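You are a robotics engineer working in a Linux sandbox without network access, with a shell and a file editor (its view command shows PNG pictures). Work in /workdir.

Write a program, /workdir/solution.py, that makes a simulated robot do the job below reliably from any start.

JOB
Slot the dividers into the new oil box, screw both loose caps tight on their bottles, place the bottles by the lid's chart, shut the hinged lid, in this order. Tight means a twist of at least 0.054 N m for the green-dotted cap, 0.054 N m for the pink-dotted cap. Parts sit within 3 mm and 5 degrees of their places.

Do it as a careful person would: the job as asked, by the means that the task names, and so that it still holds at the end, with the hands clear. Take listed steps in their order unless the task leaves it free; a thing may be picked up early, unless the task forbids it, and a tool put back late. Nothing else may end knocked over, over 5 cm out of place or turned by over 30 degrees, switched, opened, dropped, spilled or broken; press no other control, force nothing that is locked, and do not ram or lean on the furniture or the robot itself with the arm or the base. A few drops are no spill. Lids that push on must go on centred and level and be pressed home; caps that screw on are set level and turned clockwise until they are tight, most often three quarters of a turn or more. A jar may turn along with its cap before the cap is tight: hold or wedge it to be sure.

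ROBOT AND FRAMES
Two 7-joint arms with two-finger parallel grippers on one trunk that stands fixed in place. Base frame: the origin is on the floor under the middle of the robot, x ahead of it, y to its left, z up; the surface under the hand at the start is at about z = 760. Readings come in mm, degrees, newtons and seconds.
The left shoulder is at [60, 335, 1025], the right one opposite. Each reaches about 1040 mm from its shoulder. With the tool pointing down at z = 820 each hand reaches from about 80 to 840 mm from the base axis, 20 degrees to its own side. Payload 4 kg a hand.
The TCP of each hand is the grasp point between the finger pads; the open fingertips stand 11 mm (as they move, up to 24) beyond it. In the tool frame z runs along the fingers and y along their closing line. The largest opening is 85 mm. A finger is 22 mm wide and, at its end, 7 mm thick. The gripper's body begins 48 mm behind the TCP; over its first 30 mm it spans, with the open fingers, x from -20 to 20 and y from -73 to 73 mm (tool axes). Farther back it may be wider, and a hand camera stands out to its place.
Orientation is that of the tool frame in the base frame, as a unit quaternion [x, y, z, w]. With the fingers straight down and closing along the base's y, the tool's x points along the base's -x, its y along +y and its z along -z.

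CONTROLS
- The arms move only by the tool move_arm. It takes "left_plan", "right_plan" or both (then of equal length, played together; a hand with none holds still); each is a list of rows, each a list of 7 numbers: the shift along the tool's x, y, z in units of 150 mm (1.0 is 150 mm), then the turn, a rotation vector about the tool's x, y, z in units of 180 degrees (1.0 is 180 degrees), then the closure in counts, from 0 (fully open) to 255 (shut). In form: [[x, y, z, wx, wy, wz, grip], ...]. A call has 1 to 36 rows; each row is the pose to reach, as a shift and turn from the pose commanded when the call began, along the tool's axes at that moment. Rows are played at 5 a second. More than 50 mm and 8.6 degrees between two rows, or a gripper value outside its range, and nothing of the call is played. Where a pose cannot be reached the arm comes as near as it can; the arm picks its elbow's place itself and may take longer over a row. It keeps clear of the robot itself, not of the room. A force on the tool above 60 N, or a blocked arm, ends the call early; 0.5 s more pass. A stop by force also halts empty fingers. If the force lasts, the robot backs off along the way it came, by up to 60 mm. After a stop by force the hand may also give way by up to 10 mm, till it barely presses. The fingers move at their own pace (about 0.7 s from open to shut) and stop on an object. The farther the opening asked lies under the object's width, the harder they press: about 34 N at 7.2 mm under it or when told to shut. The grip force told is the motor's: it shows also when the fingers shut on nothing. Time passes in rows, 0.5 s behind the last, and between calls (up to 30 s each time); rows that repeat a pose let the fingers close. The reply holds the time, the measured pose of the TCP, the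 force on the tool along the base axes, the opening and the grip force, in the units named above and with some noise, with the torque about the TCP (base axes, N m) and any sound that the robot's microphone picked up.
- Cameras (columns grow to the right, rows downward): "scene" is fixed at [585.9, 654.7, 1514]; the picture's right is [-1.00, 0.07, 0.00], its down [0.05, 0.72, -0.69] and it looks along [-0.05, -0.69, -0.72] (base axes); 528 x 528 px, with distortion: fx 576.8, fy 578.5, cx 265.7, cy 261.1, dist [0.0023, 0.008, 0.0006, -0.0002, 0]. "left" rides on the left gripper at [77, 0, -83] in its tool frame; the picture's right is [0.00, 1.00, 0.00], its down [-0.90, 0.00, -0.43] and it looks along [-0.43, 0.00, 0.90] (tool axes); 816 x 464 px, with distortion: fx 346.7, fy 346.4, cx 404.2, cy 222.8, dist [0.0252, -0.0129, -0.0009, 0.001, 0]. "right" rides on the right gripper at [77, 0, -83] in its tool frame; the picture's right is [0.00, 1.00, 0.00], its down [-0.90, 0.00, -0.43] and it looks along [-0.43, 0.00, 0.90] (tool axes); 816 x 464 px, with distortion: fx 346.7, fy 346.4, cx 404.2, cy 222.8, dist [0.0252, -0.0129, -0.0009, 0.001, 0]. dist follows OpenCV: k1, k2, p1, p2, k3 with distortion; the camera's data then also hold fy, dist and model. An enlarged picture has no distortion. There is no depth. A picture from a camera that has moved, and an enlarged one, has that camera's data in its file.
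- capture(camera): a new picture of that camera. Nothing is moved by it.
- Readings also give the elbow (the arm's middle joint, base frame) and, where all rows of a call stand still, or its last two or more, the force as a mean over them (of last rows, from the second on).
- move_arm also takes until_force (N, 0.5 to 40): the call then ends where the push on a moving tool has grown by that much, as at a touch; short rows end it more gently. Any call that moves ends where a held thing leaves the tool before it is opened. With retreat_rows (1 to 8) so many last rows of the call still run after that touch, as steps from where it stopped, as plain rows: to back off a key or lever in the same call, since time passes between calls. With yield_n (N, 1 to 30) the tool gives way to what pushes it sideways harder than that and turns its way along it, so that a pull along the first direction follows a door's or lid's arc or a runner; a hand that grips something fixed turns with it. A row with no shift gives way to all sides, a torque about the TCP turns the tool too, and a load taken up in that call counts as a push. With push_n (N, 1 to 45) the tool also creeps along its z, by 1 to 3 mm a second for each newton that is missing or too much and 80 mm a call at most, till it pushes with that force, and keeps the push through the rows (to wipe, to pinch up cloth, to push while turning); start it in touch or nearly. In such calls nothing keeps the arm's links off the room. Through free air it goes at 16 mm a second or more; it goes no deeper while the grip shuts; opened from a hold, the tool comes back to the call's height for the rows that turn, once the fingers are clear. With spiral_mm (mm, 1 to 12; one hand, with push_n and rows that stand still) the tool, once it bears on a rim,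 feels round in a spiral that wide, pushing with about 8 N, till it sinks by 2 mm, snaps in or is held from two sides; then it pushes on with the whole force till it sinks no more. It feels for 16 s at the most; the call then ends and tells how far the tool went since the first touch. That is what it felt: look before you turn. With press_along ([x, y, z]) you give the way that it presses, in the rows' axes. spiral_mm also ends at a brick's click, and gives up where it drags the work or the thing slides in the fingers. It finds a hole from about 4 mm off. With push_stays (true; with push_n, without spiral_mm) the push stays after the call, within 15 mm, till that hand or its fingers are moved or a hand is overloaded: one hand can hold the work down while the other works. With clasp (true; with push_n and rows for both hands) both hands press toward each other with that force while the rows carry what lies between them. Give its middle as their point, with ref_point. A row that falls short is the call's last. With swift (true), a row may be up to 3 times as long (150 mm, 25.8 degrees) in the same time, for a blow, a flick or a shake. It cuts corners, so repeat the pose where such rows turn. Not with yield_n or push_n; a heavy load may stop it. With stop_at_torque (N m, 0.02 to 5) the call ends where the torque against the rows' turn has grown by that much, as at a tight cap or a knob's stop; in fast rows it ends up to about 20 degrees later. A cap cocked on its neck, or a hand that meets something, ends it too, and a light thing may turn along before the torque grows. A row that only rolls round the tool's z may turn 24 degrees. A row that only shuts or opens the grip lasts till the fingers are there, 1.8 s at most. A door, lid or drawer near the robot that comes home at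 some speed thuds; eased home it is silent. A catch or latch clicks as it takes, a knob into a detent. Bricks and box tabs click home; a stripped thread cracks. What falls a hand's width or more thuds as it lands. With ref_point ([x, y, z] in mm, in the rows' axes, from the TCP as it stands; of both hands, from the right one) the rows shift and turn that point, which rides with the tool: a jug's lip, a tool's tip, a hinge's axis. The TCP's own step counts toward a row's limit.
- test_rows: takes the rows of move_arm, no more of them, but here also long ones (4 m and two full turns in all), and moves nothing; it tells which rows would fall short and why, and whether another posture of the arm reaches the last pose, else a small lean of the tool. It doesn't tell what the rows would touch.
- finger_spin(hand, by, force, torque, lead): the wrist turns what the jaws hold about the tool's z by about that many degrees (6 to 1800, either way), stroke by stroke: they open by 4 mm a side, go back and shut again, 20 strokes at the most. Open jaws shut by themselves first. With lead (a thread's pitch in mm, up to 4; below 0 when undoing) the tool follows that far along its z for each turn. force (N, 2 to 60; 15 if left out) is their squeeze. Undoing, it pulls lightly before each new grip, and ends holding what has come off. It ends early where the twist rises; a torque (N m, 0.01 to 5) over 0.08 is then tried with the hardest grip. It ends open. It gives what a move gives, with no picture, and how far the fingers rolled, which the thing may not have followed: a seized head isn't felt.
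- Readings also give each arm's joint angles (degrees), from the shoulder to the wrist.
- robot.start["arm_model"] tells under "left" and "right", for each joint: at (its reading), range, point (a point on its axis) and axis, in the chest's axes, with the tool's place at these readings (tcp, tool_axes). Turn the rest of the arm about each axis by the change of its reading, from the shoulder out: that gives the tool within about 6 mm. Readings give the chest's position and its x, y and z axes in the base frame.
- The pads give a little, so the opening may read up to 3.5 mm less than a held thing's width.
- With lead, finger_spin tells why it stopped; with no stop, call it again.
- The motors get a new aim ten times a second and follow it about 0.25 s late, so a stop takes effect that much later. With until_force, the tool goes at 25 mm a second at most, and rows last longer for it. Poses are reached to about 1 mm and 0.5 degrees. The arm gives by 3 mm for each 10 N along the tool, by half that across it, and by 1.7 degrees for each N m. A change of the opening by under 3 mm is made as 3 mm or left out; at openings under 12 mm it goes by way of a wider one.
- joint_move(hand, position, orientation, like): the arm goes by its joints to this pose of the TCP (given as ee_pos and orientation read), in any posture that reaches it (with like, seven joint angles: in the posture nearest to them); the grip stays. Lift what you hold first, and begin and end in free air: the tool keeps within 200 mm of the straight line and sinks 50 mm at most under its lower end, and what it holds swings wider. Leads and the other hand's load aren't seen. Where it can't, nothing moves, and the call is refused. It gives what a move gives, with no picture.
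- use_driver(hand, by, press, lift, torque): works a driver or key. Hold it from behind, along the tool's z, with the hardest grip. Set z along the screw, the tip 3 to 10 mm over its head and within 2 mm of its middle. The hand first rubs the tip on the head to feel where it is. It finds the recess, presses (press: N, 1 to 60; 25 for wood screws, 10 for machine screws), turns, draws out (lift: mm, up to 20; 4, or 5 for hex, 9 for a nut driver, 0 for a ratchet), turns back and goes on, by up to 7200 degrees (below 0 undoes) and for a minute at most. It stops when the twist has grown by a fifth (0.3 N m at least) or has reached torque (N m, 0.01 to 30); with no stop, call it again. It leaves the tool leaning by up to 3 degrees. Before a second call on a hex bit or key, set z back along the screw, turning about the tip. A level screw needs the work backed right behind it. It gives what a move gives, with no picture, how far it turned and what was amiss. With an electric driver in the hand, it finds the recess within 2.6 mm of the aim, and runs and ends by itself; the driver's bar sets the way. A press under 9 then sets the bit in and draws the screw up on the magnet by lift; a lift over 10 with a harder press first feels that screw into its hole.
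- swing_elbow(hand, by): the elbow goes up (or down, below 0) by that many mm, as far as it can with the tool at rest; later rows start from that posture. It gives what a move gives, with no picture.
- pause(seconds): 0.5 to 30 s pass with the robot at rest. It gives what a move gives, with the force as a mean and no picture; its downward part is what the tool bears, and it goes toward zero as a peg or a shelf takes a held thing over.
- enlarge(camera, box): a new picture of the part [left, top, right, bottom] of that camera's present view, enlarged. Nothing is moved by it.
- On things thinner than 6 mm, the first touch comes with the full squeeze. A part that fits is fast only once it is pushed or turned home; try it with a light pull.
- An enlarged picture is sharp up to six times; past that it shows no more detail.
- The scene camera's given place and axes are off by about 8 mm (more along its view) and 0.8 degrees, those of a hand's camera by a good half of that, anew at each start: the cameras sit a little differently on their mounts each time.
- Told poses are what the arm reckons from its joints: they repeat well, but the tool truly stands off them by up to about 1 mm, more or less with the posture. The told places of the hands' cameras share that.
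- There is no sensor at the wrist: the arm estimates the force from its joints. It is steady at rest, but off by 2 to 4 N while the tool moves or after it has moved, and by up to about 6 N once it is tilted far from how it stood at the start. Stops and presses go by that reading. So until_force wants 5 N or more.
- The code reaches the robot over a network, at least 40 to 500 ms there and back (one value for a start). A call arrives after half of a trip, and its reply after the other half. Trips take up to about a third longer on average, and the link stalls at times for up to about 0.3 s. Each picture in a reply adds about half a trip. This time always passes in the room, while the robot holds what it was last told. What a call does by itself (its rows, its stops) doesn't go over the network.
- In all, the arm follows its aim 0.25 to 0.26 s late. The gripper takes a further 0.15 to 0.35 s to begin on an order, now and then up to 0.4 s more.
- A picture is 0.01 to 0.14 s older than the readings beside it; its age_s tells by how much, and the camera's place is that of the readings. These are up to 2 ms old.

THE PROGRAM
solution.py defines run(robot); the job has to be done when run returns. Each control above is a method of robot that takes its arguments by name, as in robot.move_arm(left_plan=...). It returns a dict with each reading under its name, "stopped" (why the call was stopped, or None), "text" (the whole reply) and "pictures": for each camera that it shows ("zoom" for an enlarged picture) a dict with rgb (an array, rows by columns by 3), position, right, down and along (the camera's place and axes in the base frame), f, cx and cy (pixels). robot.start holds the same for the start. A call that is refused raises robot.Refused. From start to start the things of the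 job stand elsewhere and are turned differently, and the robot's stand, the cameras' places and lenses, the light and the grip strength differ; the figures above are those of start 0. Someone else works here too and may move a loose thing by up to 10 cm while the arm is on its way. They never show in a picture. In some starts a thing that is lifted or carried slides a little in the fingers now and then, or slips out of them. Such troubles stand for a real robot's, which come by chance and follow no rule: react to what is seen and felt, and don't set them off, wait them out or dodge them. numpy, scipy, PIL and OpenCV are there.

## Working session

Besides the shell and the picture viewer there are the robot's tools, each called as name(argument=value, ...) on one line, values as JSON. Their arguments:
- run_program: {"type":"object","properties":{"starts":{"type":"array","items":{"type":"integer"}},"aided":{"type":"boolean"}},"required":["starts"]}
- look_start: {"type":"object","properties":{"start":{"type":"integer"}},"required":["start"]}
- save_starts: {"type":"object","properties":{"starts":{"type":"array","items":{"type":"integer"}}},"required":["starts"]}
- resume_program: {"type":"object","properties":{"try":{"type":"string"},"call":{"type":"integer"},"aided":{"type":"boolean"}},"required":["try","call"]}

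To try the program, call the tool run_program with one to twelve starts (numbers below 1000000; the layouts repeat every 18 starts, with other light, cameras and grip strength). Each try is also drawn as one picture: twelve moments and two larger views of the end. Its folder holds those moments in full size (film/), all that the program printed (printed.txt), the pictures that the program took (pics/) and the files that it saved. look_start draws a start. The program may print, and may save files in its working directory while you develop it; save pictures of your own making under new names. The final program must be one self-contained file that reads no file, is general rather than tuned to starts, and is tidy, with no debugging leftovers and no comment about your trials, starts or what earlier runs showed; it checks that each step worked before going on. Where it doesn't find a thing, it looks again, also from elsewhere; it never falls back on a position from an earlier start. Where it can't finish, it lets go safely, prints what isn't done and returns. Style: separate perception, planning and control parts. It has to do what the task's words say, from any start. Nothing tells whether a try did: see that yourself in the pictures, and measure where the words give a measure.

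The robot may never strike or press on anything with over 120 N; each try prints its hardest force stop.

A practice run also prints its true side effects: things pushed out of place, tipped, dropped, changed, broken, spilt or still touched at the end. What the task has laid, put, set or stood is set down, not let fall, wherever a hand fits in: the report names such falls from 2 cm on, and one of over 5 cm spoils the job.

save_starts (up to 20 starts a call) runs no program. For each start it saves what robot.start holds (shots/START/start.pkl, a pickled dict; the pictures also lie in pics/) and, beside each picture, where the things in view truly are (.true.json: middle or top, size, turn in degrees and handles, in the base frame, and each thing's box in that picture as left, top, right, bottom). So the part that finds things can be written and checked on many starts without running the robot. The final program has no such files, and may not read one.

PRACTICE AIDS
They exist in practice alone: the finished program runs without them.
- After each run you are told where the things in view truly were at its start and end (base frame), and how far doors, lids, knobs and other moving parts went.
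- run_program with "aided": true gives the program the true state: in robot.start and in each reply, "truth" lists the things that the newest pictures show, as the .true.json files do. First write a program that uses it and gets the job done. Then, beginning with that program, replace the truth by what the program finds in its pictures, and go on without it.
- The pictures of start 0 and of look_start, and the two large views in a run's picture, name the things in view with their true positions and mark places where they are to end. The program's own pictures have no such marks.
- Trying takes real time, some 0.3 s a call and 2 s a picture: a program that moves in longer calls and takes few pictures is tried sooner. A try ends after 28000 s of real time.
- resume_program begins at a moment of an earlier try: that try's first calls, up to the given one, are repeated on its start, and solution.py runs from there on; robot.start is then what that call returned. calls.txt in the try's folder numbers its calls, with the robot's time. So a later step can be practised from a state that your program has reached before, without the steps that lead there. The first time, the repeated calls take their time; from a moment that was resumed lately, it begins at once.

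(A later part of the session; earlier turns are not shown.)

View /workdir/tmp/a.png

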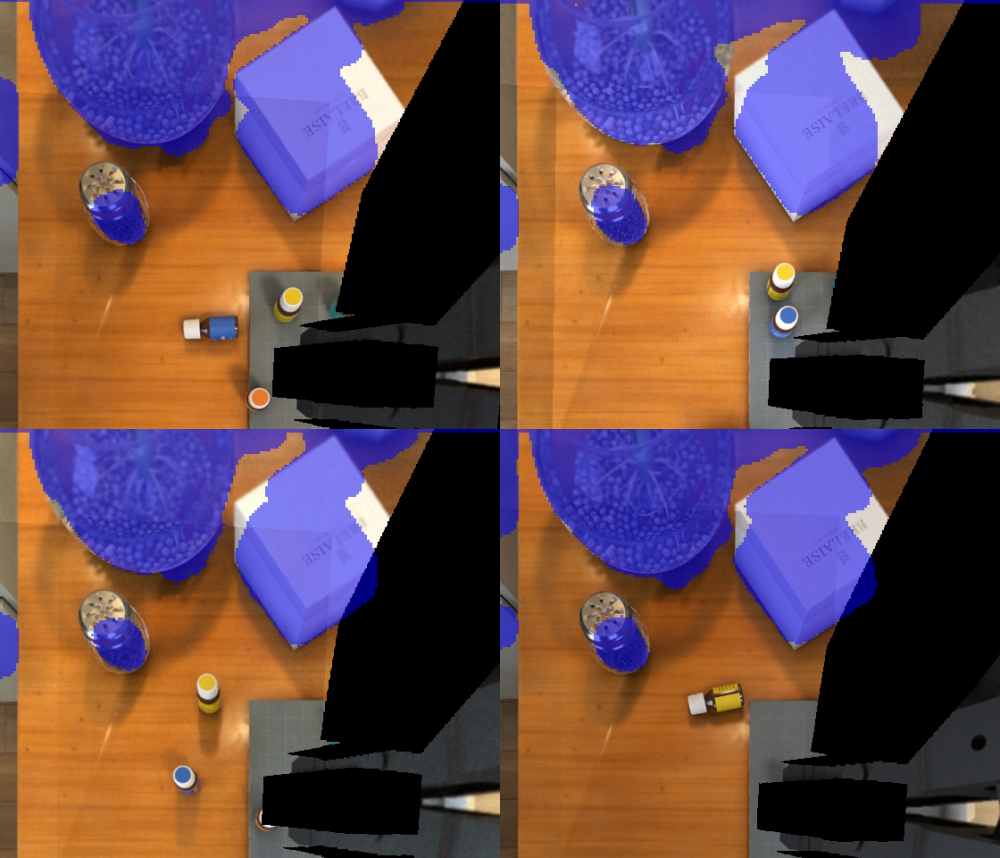

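```bash
cd /workdir && cat src/30_planning.py
```

```text
# ======================================================================================
# Planning
# ======================================================================================

SHOULDER = {"left": np.array([60.0, 335.0, 1025.0]), "right": np.array([60.0, -335.0, 1025.0])}
UPPER_ARM, FOREARM, WRIST_TO_TCP = 421.0, 314.4, 309.5
WRIST_RANGE = (265.0, 712.0)            # distance from the shoulder at which the arm is at ease
ROLL_RANGE = 160.0                      # either way from the direction in which the arm points
JAW_CLEARANCE = 12.0                    # the jaws come down this much wider than the thing
PINCH_OPENING = DIVIDER_HEIGHT + 10.0
HANDS_MEET = np.array([500.0, -20.0, MAT_Z])    # where both arms work together with most ease


def best_of(plans, complaint):
    """Of pairs of a merit and a plan, the best plan."""
    if not plans:
        raise Setback(complaint)
    return max(plans, key=lambda plan: plan[0])[1]


def first(options, complaint):
    for option in options:
        return option
    raise Setback(complaint)


def item_shape(item):
    """Points on a bottle or cap."""
    across = np.linalg.svd(item.axis[None])[2][1:]
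    ring = np.array([heading(a)[:2] for a in range(0, 360, 45)]) @ across * item.radius
    return np.vstack([item.base + h * item.axis + ring for h in np.linspace(0.0, HEIGHT[item.kind], 4)])


def divider_shape(divider):
    return divider.middle + lattice(-divider.half * [1, 0, 1], divider.half * [1, 0, 1], 12.0) @ divider.axes.T


def top_edge(shape):
    """Of a divider's shape, the two ends of the edge that belongs on top."""
    return shape.reshape(-1, 4, 3)[[0, -1], -1]


def between(start, goal, shift=15.0, turn=8.0):
    """Poses on the straight way from one pose to the other, the first left out."""
    change = goal - start
    swing = np.hypot(abs(change[3]) + abs(change[5]), change[4])
    count = int(max(1, np.ceil(norm(change[:3]) / shift), np.ceil(swing / turn)))
    return [start + change * k / count for k in range(1, count + 1)]


def tray(middle, frame, half):
    """The five boards of the box or of its lid, each as middle, axes and half size."""
    boards = []
    for axis, end in ((0, 1), (0, -1), (1, 1), (1, -1), (2, 1)):
        size = half.copy()
        size[axis] = WALL / 2 if axis < 2 else (FLOOR_Z - MAT_Z) / 2
        boards.append((middle + end * (half[axis] - size[axis]) * frame[:, axis], frame, size))
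    return boards


class Obstacles:
    """What stands on the table, as blocks and cylinders, but for the thing that is handled."""

    def __init__(self, world, without=None):
        box, self.mat, self.clutter, self.failed = world.box, world.mat, world.clutter, world.failed
        self.blocks = [board for block in box.blocks(world.lid) for board in tray(*block)] + world.holders
        self.blocks += [(divider.middle, divider.axes, divider.half + [0.0, 1.2, 0.0])
                        for divider in world.dividers + box.slots()[:world.seated] if divider is not without]
        self.cylinders = []
        for item in world.items:
            if item is not without:
                self.cylinders.append((item.base, item.axis, CAP_RADIUS, HEIGHT[item.kind]))
                if item.kind != "cap":
                    self.cylinders.append((item.base, item.axis, BODY_RADIUS, 37.0))

    def distance(self, points):
        """How far each point is from the nearest thing (the table and the mat aside)."""
        gaps = [np.abs((points - middle) @ frame) - half for middle, frame, half in self.blocks]
        for base, axis, radius, length in self.cylinders:
            along = (points - base) @ axis
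            out = norm(points - base - along[:, None] * axis)
            gaps.append(np.c_[out - radius, np.abs(along - length / 2) - length / 2, np.full(len(out), -1e3)])
        gaps = np.array(gaps)
        nearest = (norm(np.maximum(gaps, 0.0)) + np.minimum(gaps.max(axis=2), 0.0)).min(axis=0)
        return np.minimum(nearest, self.clutter.distance(points)) if self.clutter else nearest

    def clearance(self, shape, hand_poses, enough=30.0):
        """The least gap that a shape, riding with the tool, leaves at these poses."""
        points = np.vstack([from_tool(p, shape) for p in hand_poses])
        ground = np.where(self.mat.margin(points) > -2.0, MAT_Z, TABLE_Z)
        if np.any(points[:, 2] < ground - 0.5):
            return -10.0
        points = points[points[:, 2] < RIM_Z + LID_LENGTH + enough]
        return min(enough, self.distance(points).min()) if len(points) else enough


def facing(hand, point):
    return azimuth(point[:3] - SHOULDER[hand])


def unwound(hand, hand_pose):
    """The same pose, its side given by the angle that keeps the wrist nearest to mid-range."""
    middle = facing(hand, hand_pose)
    return pose(hand_pose[:3], middle + wrap(hand_pose[3] - middle), *hand_pose[4:])


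def wrist_and_elbow(hand, hand_pose):
    """Where they are, from the shoulder, when the elbow is as high as it can be."""
    wrist = hand_pose[:3] - WRIST_TO_TCP * axes(hand_pose)[:, 2] - SHOULDER[hand]
    span = norm(wrist)
    rise = (np.arcsin(wrist[2] / span)
            + np.arccos(np.clip((UPPER_ARM ** 2 + span ** 2 - FOREARM ** 2) / (2 * UPPER_ARM * span), -1.0, 1.0)))
    return wrist, UPPER_ARM * (np.cos(rise) * heading(azimuth(wrist)) + np.sin(rise) * UP)


def in_reach(hand, hand_pose, roll=ROLL_RANGE, bend=12.0):
    """Whether the arm takes that pose well away from its limits and from straight joints."""
    wrist, elbow = wrist_and_elbow(hand, hand_pose)
    forearm, tool, outward = (wrist - elbow) / FOREARM, axes(hand_pose)[:, 2], heading(azimuth(wrist))
    inward = forearm[2] * outward - (forearm @ outward) * UP
    bent = np.arccos(np.clip(forearm @ tool, -1.0, 1.0))
    return bool(WRIST_RANGE[0] < norm(wrist) < WRIST_RANGE[1] and elbow @ outward > 80.0
                and bend < np.degrees(bent) < 113.0 and tool @ inward > -0.5 * np.sin(bent)
                and abs(hand_pose[3] - facing(hand, hand_pose)) <= roll)


def drawn_into_reach(hand, hand_pose):
    """The pose, shifted toward or away from the shoulder as far as the arm's length needs it."""
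    wrist = wrist_and_elbow(hand, hand_pose)[0]
    limits = np.sqrt(np.maximum(np.add(WRIST_RANGE, (-10.0, 10.0)) ** 2 - wrist[2] ** 2, 0.0))
    return shifted(hand_pose, (np.clip(norm(wrist[:2]), *limits) - norm(wrist[:2])) * heading(azimuth(wrist)))


def route(hand, obstacles, shape, start, goal, margin):
    """Up, across and down again, as low as the way is free."""
    for height in max(start[2], goal[2]) + np.r_[0.0:90.0:5.0, 90.0:300.0:15.0]:
        corners = [raised(p, height - p[2]) for p in (start, goal)]
        across = [drawn_into_reach(hand, p) for p in corners[:1] + between(*corners, 20.0, 12.0)]
        if obstacles.clearance(shape, across) >= margin:
            break
    way = [start] + corners + [goal]
    way = [p for a, b in zip(way, way[1:]) if norm(b - a) > 0.5 for p in between(a, b, 44.0, 7.9)]
    return [drawn_into_reach(hand, p) for p in way[:-1]] + [goal]


def viewpoint(target, side, lean, distance, tilt=0.0):
    """The pose in which the hand's camera looks straight at the target from that far."""
    attitude = pose(np.zeros(3), side, lean, tilt)
    return shifted(attitude, target - axes(attitude) @ (CAMERA_AT + distance * CAMERA_ALONG))


def reachable_viewpoint(hand, world, target, side, lean, distance):
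    """That viewpoint, slanted away from the shoulder and drawn back as far as it has to be."""
    obstacles, shape = Obstacles(world), hand_shape(85.0)
    outward = np.radians(side - facing(hand, target))
    for extra, slant in product((0.0, 30.0, 60.0), (0.0, 8.0, 16.0, 24.0, 32.0, 40.0, -10.0, -20.0)):
        view = unwound(hand, viewpoint(target, side, lean + slant * np.cos(outward), distance + extra,
                                       -slant * np.sin(outward)))
        if in_reach(hand, view) and obstacles.clearance(shape, [view]) > 15.0:
            return view
    return None


def end_views(hand, world, cap):
    """Poses from which the hand's camera has a clear sight of one end of a lying cap."""
    obstacles = Obstacles(world, cap)
    ends = sorted(azimuth(cap.axis) + np.array([0.0, 180.0]), key=lambda end: abs(wrap(end - facing(hand, cap.middle))))
    for lean, end, turn in product((-20.0, -5.0), ends, (0.0, 25.0, -25.0)):
        view = reachable_viewpoint(hand, world, cap.middle, end + turn, lean, 200.0)
        if view is not None:
            sight = unit(from_tool(view, CAMERA_AT) - cap.middle)
            line = cap.middle + np.outer(np.arange(15.0, 200.0, 5.0), sight)
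            if abs(sight @ cap.axis) > 0.45 and obstacles.distance(line).min() > 8.0:
                yield view


def calibration_views(hand, world):
    """Poses that show the box from all round, near and far, and in different parts of the picture."""
    middle, way = world.box.point(0.0, 0.0, RIM_Z), 1.0 if hand == "right" else -1.0
    for turn, lean, distance, aside in ((140, 0, 270, 90), (140, 0, 270, -90), (50, 15, 200, 0), (-40, 15, 330, 60),
                                        (-130, 0, 220, -70), (-130, 0, 220, 70)):
        side = facing(hand, middle) + way * turn
        yield reachable_viewpoint(hand, world, middle + aside * heading(side + 90.0), side, lean, distance)


def survey_view(hand, eye, target, side):
    """A pose with the camera near `eye` that has the target in the clear part of the picture."""
    changes = product((0.0, -40.0, 40.0, 80.0, 120.0), (0.0, 40.0, 80.0), (0.0, 20.0, -20.0))
    for out, drop, turn in sorted(changes, key=lambda change: abs(change[0]) + 1.5 * change[1] + 2.5 * abs(change[2])):
        camera = eye + out * heading(facing(hand, eye)) - drop * UP
        sight = unit(target - camera) @ rotation((side + turn) * UP)
        attitude = pose(np.zeros(3), side + turn, np.degrees(np.arctan2(sight[0], -sight[2])) + 14.0,
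                        np.degrees(np.arcsin(sight[1])) / 2)
        view = unwound(hand, shifted(attitude, camera - axes(attitude) @ CAMERA_AT))
        if in_reach(hand, view):
            return view
    return None


def pad_reach(lean):
    """How far below the TCP the lowest corner of a pad is at that lean."""
    return TIP * np.cos(np.radians(lean)) + PAD_HALF * np.sin(np.radians(abs(lean)))


def jaw_clearance(world, item):
    return JAW_CLEARANCE / 2 if item.upright and world.box.holds(item.base) else JAW_CLEARANCE


def pad_line(item):
    """How near to its base the pads may come: they take bottles by the cap or neck."""
    return {"bottle": 44.0, "open": 42.0, "cap": 2.5}[item.kind]


def grasp_from_above(item, side, lean, shallow=0.0):
    point = item.middle + (pad_line(item) - HEIGHT[item.kind] / 2 + shallow + pad_reach(lean)) * UP
    return pose(point - 18.0 * np.sin(np.radians(lean)) * heading(side), side, lean)


def grasp_astride(item, way, slant, line, spare):
    """The jaws astride an item that lies or leans, the camera toward its top (way 1) or its base (-1).

    The hand is at that slant to the item. The pads stay that far from its base and from its underside.
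    """
    yaw = azimuth(item.axis)
    across = np.cross(item.axis, heading(yaw + 90.0))
    point = item.base + (line + pad_reach(slant)) * item.axis + (spare - item.radius + pad_reach(90.0 - slant)) * across
    return pose(point, yaw + 90.0 * (1.0 - way), way * (slant - item.tilt))


def grasp_by_ends(item, turn, lean, aside):
    """The jaws on the two ends of a lying item."""
    attitude = pose(item.middle + aside * heading(azimuth(item.axis) + 90.0), azimuth(item.axis) + turn, lean)
    beyond = (item.radius - 2.0 - PAD_HALF * np.sin(np.radians(abs(lean)))) / np.cos(np.radians(lean))
    return backed(attitude, fingertip(HEIGHT[item.kind]) - beyond)


def moved_with(grasp, before, after):
    """The same grasp of an item that is not quite where it was."""
    turn = wrap(azimuth(after.axis) - azimuth(before.axis)) if before.lying else 0.0
    return pose(after.middle + rotation(turn * UP) @ (grasp[:3] - before.middle), grasp[3] + turn, *grasp[4:])


def delivery(grasp, point, target, side, lean):
    """The pose that brings a point of the thing, taken in that grasp, to the target.

    The point lies in the thing's middle plane, which the jaws have drawn to their own middle.
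    """
    attitude = pose(np.zeros(3), side, lean)
    return shifted(attitude, target - axes(attitude) @ (in_tool(grasp, point) * [1, 0, 1]))


def rate(hand, obstacles, shape, hand_pose, rise=60.0, roll=ROLL_RANGE):
    """The gap that the hand keeps on its way down to that pose, less where it has failed; None out of reach."""
    if not (in_reach(hand, hand_pose, roll) and in_reach(hand, raised(hand_pose, rise), roll)):
        return None
    failures = sum(norm(failed[:3] - hand_pose[:3]) < 8.0 and abs(wrap(2 * (failed[3] - hand_pose[3]))) < 40.0
                   for failed in obstacles.failed)
    return obstacles.clearance(shape, [raised(hand_pose, h) for h in np.linspace(0.0, rise, 4)], 12.0) - 5.0 * failures


def best_side(hand, obstacles, item, clearance, lean, shallow=0.0):
    """Of the grasps from above, the one with the most room and the least twist of the wrist, with its merit."""
    shape, options = hand_shape(2 * CAP_RADIUS + clearance), []
    for side in np.arange(-180.0, 180.0, 15.0):
        option = unwound(hand, grasp_from_above(item, side, lean, shallow))
        gap = rate(hand, obstacles, shape, option)
        if gap is not None and gap > 0.5:
            options.append((gap - abs(option[3] - facing(hand, option)) / 45.0, option))
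    return max(options, key=lambda option: option[0], default=(-np.inf, None))


def plan_transfer(hand, world, item, target):
    """A grasp of a standing item and the pose that stands it at the target; or None."""
    obstacles, there, plans = Obstacles(world, item), replace(item, base=target), []
    for lean in (0.0, 10.0, 18.0, 26.0):
        merit_down, down = best_side(hand, obstacles, there, jaw_clearance(world, there), lean)
        if down is not None:
            merit_up, up = best_side(hand, obstacles, item, jaw_clearance(world, item), lean)
            if up is not None:
                plans.append((min(merit_up, merit_down) - lean / 10.0, (up, down)))
    return max(plans, key=lambda plan: plan[0], default=(0.0, None))[1]


def plan_upright_grasp(hand, world, item):
    """A grasp from straight above, a shallow one where the mat's edge is in the way; or None."""
    obstacles = Obstacles(world, item)
    for shallow in (0.0, MAT_Z - TABLE_Z - 1.0):
        _, grasp = best_side(hand, obstacles, item, JAW_CLEARANCE, 0.0, shallow)
        if grasp is not None:
            return grasp
    return None


def grasp_divider(divider, side, lean):
    point = divider.top + (pad_reach(lean) - 13.0 - abs(lean) / 10.0) * UP
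    return pose(point - 18.0 * np.sin(np.radians(lean)) * heading(side), side, lean)


def leans_for_slot(world, slot):
< truncated lines 301-315 >
...will do for the slot too, the camera at its outer end."""
    obstacles, shape, plans = Obstacles(world, divider), hand_shape(24.0), []
    for (lean, merit), flip in product(leans_for_slot(world, slot).items(), (0.0, 180.0)):
        up = unwound("right", grasp_divider(divider, divider.yaw + flip, lean))
        down = unwound("right", grasp_divider(slot, slot.yaw, lean))
        gap = rate("right", obstacles, shape, up)
        if gap is not None and gap > -1.0:
            plans.append((min(merit, gap - abs(lean) / 4.0) - abs(up[3] - down[3]) / 90.0, up))
    return best_of(plans, "no free grasp of the divider")


def holding_level(load, top, yaw):
    """The pose in which the right hand holds a divider level, the middle of its top edge at that point."""
    ends = top_edge(load)
    edge = ends[1] - ends[0]
    attitude = pose(top, yaw, np.degrees(np.arctan(edge[2] / edge[0])))
    return unwound("right", shifted(attitude, -axes(attitude) @ ends.mean(axis=0)))


def plan_to_square_up(world, divider, load, side):
    """The pose that stands the divider, as the right hand holds it, on a bare part of the mat."""
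    obstacles, shape, plans = Obstacles(world, divider), np.vstack([hand_shape(DIVIDER_THICKNESS), load]), []
    places = (-10.0, -100.0, 0.0), (-10.0, -120.0, 0.0), (-100.0, -55.0, 90.0)
    for (x, y, turn), flip in product(places, (0.0, 180.0)):
        down = holding_level(load, world.box.point(x, y, MAT_Z + DIVIDER_HEIGHT), world.box.yaw + turn + flip)
        gap = rate("right", obstacles, shape, down, roll=166.0)
        if gap is not None and gap > 3.0:
            plans.append((gap - abs(down[3] - side) / 45.0, down))
    return best_of(plans, "no free place for the divider")


def next_divider(world, slot):
    """The divider to take next: one that leans or lies on the box, else one that fits, the handiest first."""
    def rank(divider):
        in_the_way = divider.roll % 90.0 != 0.0 or world.box.holds(divider.middle)
        return in_the_way, divider.length == slot.length, not divider.roll, lies_clear(world, divider)

    return best_of([(rank(d), d) for d in world.dividers if d.roll or d.length == slot.length],
                   "no divider for the next slot is in sight")


def pinch_at(divider, along, flip):
    """The jaws astride a fallen divider: their tips on the mat or, on a steep one, higher than a holder."""
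    rise = abs(divider.top[2] - divider.middle[2])
    tips = MAT_Z if rise < 11.0 else max(divider.middle[2] + rise - 10.0, MAT_Z + HOLDER_HALF[2] + 5.0)
    point = np.r_[divider.middle[:2], tips + TIP] + along * heading(divider.yaw)
    return unwound("right", pose(point, divider.yaw + flip))


def plan_pinch(world, divider, reach):
    """The pinch with the most room, up to that far from the divider's middle."""
    obstacles, shape, plans = Obstacles(world, divider), hand_shape(PINCH_OPENING), []
    for along, flip in product(np.linspace(-reach, reach, 21), (0.0, 180.0)):
        pinch = pinch_at(divider, along, flip)
        gap = rate("right", obstacles, shape, pinch)
        if gap is not None:
            plans.append((min(gap, 6.0) - abs(along) / 30.0 - abs(pinch[3] - facing("right", pinch)) / 180.0, pinch))
    return best_of(plans, "the divider is out of reach")


def lies_clear(world, divider):
    """Whether a divider lies flat on the bare mat, with room for the jaws at its middle."""
    obstacles, shape = Obstacles(world, divider), hand_shape(PINCH_OPENING)
    return bool(abs(divider.roll) == 90.0 and obstacles.distance(divider_shape(divider)).min() > 2.0
                and any((rate("right", obstacles, shape, pinch_at(divider, 0.0, flip)) or 0.0) > 2.0
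                        for flip in (0.0, 180.0)))


def plan_to_lay_flat(world, divider):
    """A pinch of a divider that lies on or near something, and the pose that lays it on the bare mat."""
    obstacles, plans = Obstacles(world, divider), []
    pinch, shape = plan_pinch(world, divider, divider.length / 2), hand_shape(PINCH_OPENING)
    along = in_tool(pinch, divider.middle)[0]
    for spot, side in product(lattice((-130.0, -200.0, MAT_Z), (40.0, -60.0, MAT_Z), 6.0), (0.0, 90.0, 180.0, -90.0)):
        laid = Divider(world.box.place(spot) + divider.half[1] * UP, world.box.yaw + side, divider.length, 90.0)
        room = min(obstacles.distance(divider_shape(laid)).min(), world.mat.margin(divider_shape(laid)).min() + 3.0)
        if room > 5.0:
            down = pinch_at(laid, -along, 0.0)
            room = min(room, *(rate("right", obstacles, shape, p) or 0.0 for p in (down, pinch_at(laid, 0.0, 0.0))))
            plans.append((room - norm(down[:3] - pinch[:3]) / 300.0 - abs(down[3] - pinch[3]) / 180.0, down))
    return pinch, best_of(plans, "no free place for the divider")


def plan_to_tip_over(world, divider, load, flat):
    """The pose from which a divider held by its faces falls over to where that pose would lay it flat."""
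    obstacles, plans = Obstacles(world, divider), []
    for way in (-1.0, 1.0):
        slanted = pose(flat[:3], flat[3], 0.0, 30.0 * way)
        foot = from_tool(slanted, load[:, 2].max() * UP)
        place = np.r_[flat[:2], MAT_Z] + 12.0 * heading(azimuth(foot - flat[:3]))
        slanted = shifted(slanted, place - foot)
        gap = rate("right", obstacles, hand_shape(12.0), raised(slanted, 8.0))
        if gap is not None:
            plans.append((min(gap, 3.0) + world.mat.margin(place) / 20.0, slanted))
    return best_of(plans, "no room to tip the divider over")


def plan_handover(world, divider, pinch):
    """Where the right hand offers a pinched divider, slanting up to the left; the left hand's pose
    at that end; and the roll with which it then brings the right edge to the top."""
    middle = world.box.point(-60.0, -95.0, MAT_Z + 95.0)
    offer = delivery(pinch, divider.middle, middle, -90.0, -30.0)
    way = np.sign((axes(offer) @ axes(pinch).T @ divider.axes[:, 2])[0])
    end = middle - (divider.length / 2 - 20.0 + TIP) * axes(offer)[:, 0]
    return offer, pose(end, 90.0 * (way - 1.0), 0.0, -60.0 * way), 90.0 * way


def plans_to_hold(world, item, grasp):
    """Ways for the right hand to hold the body of a bottle that hangs in the left hand.

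    Each is the left hand's pose, and the right hand's poses in waiting and at the bottle.
    """
    obstacles, shape = Obstacles(world, item), hand_shape(45.0)
    front, right = -BOX_HALF - 35.0
    places = (front, 50.0), (front, 10.0), (front, -30.0), (-50.0, right), (-10.0, right)
    spots = sorted((world.box.point(x, y, MAT_Z) for x, y in places), key=lambda spot: norm(spot - HANDS_MEET))
    for lift, side, spot in product((60.0, 85.0), (90.0, 75.0), spots):
        base = spot + lift * UP
        left = delivery(grasp, item.base, base, side, 0.0)
        hold = pose(base + 17.0 * UP, side, 85.0)
        waiting, hold = backed(hold, 130.0), backed(hold, 13.0)
        if (in_reach("left", left) and in_reach("right", hold) and in_reach("right", waiting)
                and obstacles.clearance(shape, [waiting, *between(waiting, hold, 40.0)]) > 6.0):
            yield left, waiting, hold


def free_spots(world, item, room=24.0):
    """Places on the mat, in the left hand's reach, where the item could stand with room around it; nearest first."""
    mat = world.mat
    spots = lattice((*-mat.half, MAT_Z), (*mat.half, MAT_Z), 14.0) @ rotation(mat.yaw * UP).T + np.r_[mat.centre, 0.0]
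    spots = spots[(mat.margin(spots) > 22.0) & (norm((spots - SHOULDER["left"])[:, :2]) < WRIST_RANGE[1] - 35.0)
                  & (world.box.local(spots)[:, 1] > -BOX_HALF[1] - 40.0)]
    obstacles = Obstacles(world, item)
    gaps = np.min([obstacles.distance(spots + h * UP) for h in (10.0, 50.0, 110.0)], axis=0)
    spots = spots[gaps > item.radius + room]
    return spots[np.argsort(norm(spots - item.middle))]


def room_to_turn(world, bottle, place):
    """Whether the left hand can turn all the way round on the bottle, were it to stand there."""
    sides = facing("left", place) + np.arange(-ROLL_RANGE, ROLL_RANGE + 1.0, 20.0)
    poses = [grasp_from_above(Item("bottle", place, UP), side, 0.0) for side in sides]
    return (in_reach("left", raised(poses[1], 60.0))
            and Obstacles(world, bottle).clearance(hand_shape(2 * CAP_RADIUS + JAW_CLEARANCE), poses) > 2.5)


def has_room(hand, obstacles, width, hand_pose, gap=0.5):
    """Whether the hand, opened for a thing of that width, can come down to the pose."""
    return (rate(hand, obstacles, hand_shape(width + JAW_CLEARANCE), unwound(hand, hand_pose), 45.0) or 0.0) > gap


def turns_to_upright(hand, obstacles, item, spots):
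    """Pairs of poses that hold an item by its cap: as it lies or leans, and standing at one of the spots."""
    holds = sorted(product((1.0, -1.0), (68.0, 58.0, 45.0, 30.0, 10.0)), key=lambda hold: abs(hold[1] - item.tilt))
    for spare, (way, slant) in product((2.5, item.radius - 5.0), holds):
        flat = unwound(hand, grasp_astride(item, way, slant, pad_line(item), spare))
        if abs(flat[4]) > 46.0 or way * slant < -46.0 or not has_room(hand, obstacles, 2 * CAP_RADIUS, flat):
            continue
        for spot, turn in product(spots, sorted(range(-160, 181, 20), key=abs)):
            erect = unwound(hand, delivery(flat, item.base, spot, flat[3] + turn, way * slant))
            turning = between(raised(flat, 50.0), raised(erect, 30.0), 100.0, 15.0)
            if (all(in_reach(hand, p, 125.0, 25.0) for p in reversed(turning))
                    and has_room(hand, obstacles, 2 * CAP_RADIUS, erect, 3.0)):
                yield flat, erect


def laid_at(item, spot, yaw):
    return replace(item, base=spot + item.radius * UP - HEIGHT[item.kind] / 2 * heading(yaw), axis=heading(yaw))


def plans_to_right(hand, world, item):
    """Pairs of a grasp and a pose that stand a fallen item up, or lay an overturned cap on its side."""
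    obstacles, spots = Obstacles(world, item), free_spots(world, item)
    if item.overturned:
        for spot, yaw in product(spots[:60:12], np.arange(0.0, 360.0, 45.0)):
            for flat, erect in turns_to_upright(hand, obstacles, laid_at(item, spot, yaw), [item.top]):
                yield erect, flat
    else:
        yield from turns_to_upright(hand, obstacles, item, spots[:80:5])


def can_be_righted(world, item, moved):
    """Whether the left hand could turn the item, once it has been moved like that."""
    later = replace(world, items=[moved if other is item else other for other in world.items])
    return any(plans_to_right("left", later, moved))


def grasps_of_fallen(item):
    """Grasps from above on the body of an item that lies or leans. With each come the item's width
    there and the lean at which the hand then holds it level."""
    line = min(HEIGHT[item.kind] / 2, 22.0) - PAD_HALF
    slants = [slant for slant in item.tilt + np.array([0.0, 20.0, -20.0]) if abs(slant - 90.0) < 35.0]
    for spare, slant, aside, way in product((2.5, item.radius - 5.0), slants, (0.0, -5.0, 5.0, -8.0, 8.0), (1.0, -1.0)):
        yield grasp_astride(item, way, slant, line + aside, spare), 2 * item.radius, way * (slant - 90.0)
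    for aside, lean, turn in product((0.0, 4.0, -4.0), (0.0, 20.0, -20.0), (90.0, -90.0) if item.lying else ()):
        yield grasp_by_ends(item, turn, lean, aside), HEIGHT[item.kind], lean


def plan_to_move_fallen(hand, world, item):
    """A grasp of a fallen item, the pose that lays it where it is easily stood up, and its width; or None."""
    obstacles = Obstacles(world, item)
    grasps = [grasp for grasp in grasps_of_fallen(item) if has_room(hand, obstacles, grasp[1], grasp[0])][:2]
    for spot, turn in product(free_spots(world, item)[::3] if grasps else (), (70.0, -70.0, 100.0, -100.0)):
        yaw = facing("left", spot) + turn
        laid = laid_at(item, spot, yaw)
        unchanged = norm(laid.middle - item.middle) < 15.0 and laid.axis @ item.axis > 0.9
        if unchanged or obstacles.distance(item_shape(laid)).min() < 15.0:
            continue
        for grasp, width, lean in grasps:
            down = unwound(hand, delivery(grasp, item.middle, laid.middle, grasp[3] + yaw - azimuth(item.axis), lean))
            if (has_room(hand, obstacles, width, down, 5.0)
                    and all(can_be_righted(world, item, laid_at(item, spot, yaw + error)) for error in (-10.0, 10.0))):
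                return unwound(hand, grasp), down, width
    return None


def plans_to_set_aside(world, item, spots):
    """A standing item, with pairs of poses in which the left hand takes it to one of the spots."""
    for spot in islice(spots, 8):
        plan = plan_transfer("left", world, item, spot + item.overturned * HEIGHT[item.kind] * UP)
        if plan is not None:
            yield item, *plan


def plans_to_make_room(world, item):
    """Ways to set aside an overturned cap itself, or one of the standing things near the item."""
    def gap(other):
        return norm((item_shape(item) - other.middle)[:, :2]).min()

    if item.overturned:
        spots = (spot for spot in free_spots(world, item, 35.0)[::3]
                 if can_be_righted(world, item, replace(item, base=spot + HEIGHT[item.kind] * UP)))
        yield from plans_to_set_aside(world, item, spots)
    for other in sorted(world.items, key=gap):
        if other is not item and (other.upright or other.overturned) and gap(other) < 60.0:
            spots = (spot for spot in free_spots(world, other) if norm(spot - item.middle) > 110.0)
            yield from plans_to_set_aside(world, other, spots)


def lid_path(box, side, offset):
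    """Poses and openings with which the open jaws, astride the lid, swing it shut.

    The far finger pushes the lid over; then the lid sinks onto the near one and rides it down.
    """
    path = []
    for angle in np.arange(LID_OPEN, 3.9, -2.0):
        slant = np.interp(angle, [0.0, 50.0, 70.0], [45.0, 40.0, 28.0])
        attitude = pose(np.zeros(3), box.yaw + side, 0.0, -slant * np.sign(side))
        along = axes(attitude)[:, 2]
        across = np.cross(along, box.axes[:, 1])
        across *= np.sign(across[2])
        lip, back = (box.lid_point(angle, LID_LENGTH, offset, out) for out in (0.0, LID_DEPTH))
        opening = np.interp(angle, [20.0, 40.0, 62.0, 80.0], [85.0, 58.0, 58.0, 85.0])
        bite = np.interp(angle, [4.0, 14.0, 60.0, 90.0], [4.0, 15.0, 15.0, 11.0])
        pushing = np.clip((angle - 50.0) / 6.0, 0.0, 1.0)
        middle = pushing * (back @ across - opening / 2) + (1 - pushing) * (lip @ across + opening / 2)
        depth = (max(lip @ along, back @ along) + bite) - fingertip(opening)
        point = lip + (middle - lip @ across) * across + (depth - lip @ along) * along
        path.append((shifted(attitude, point), opening))
        if angle == LID_OPEN:
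            path = [(shifted(path[0][0], gap * across), opening) for gap in (12.0, 8.0, 4.0, 0.0)]
    return path + [(shifted(path[-1][0], -gap * across), opening) for gap in (2.0, 4.0, 6.0)]
```

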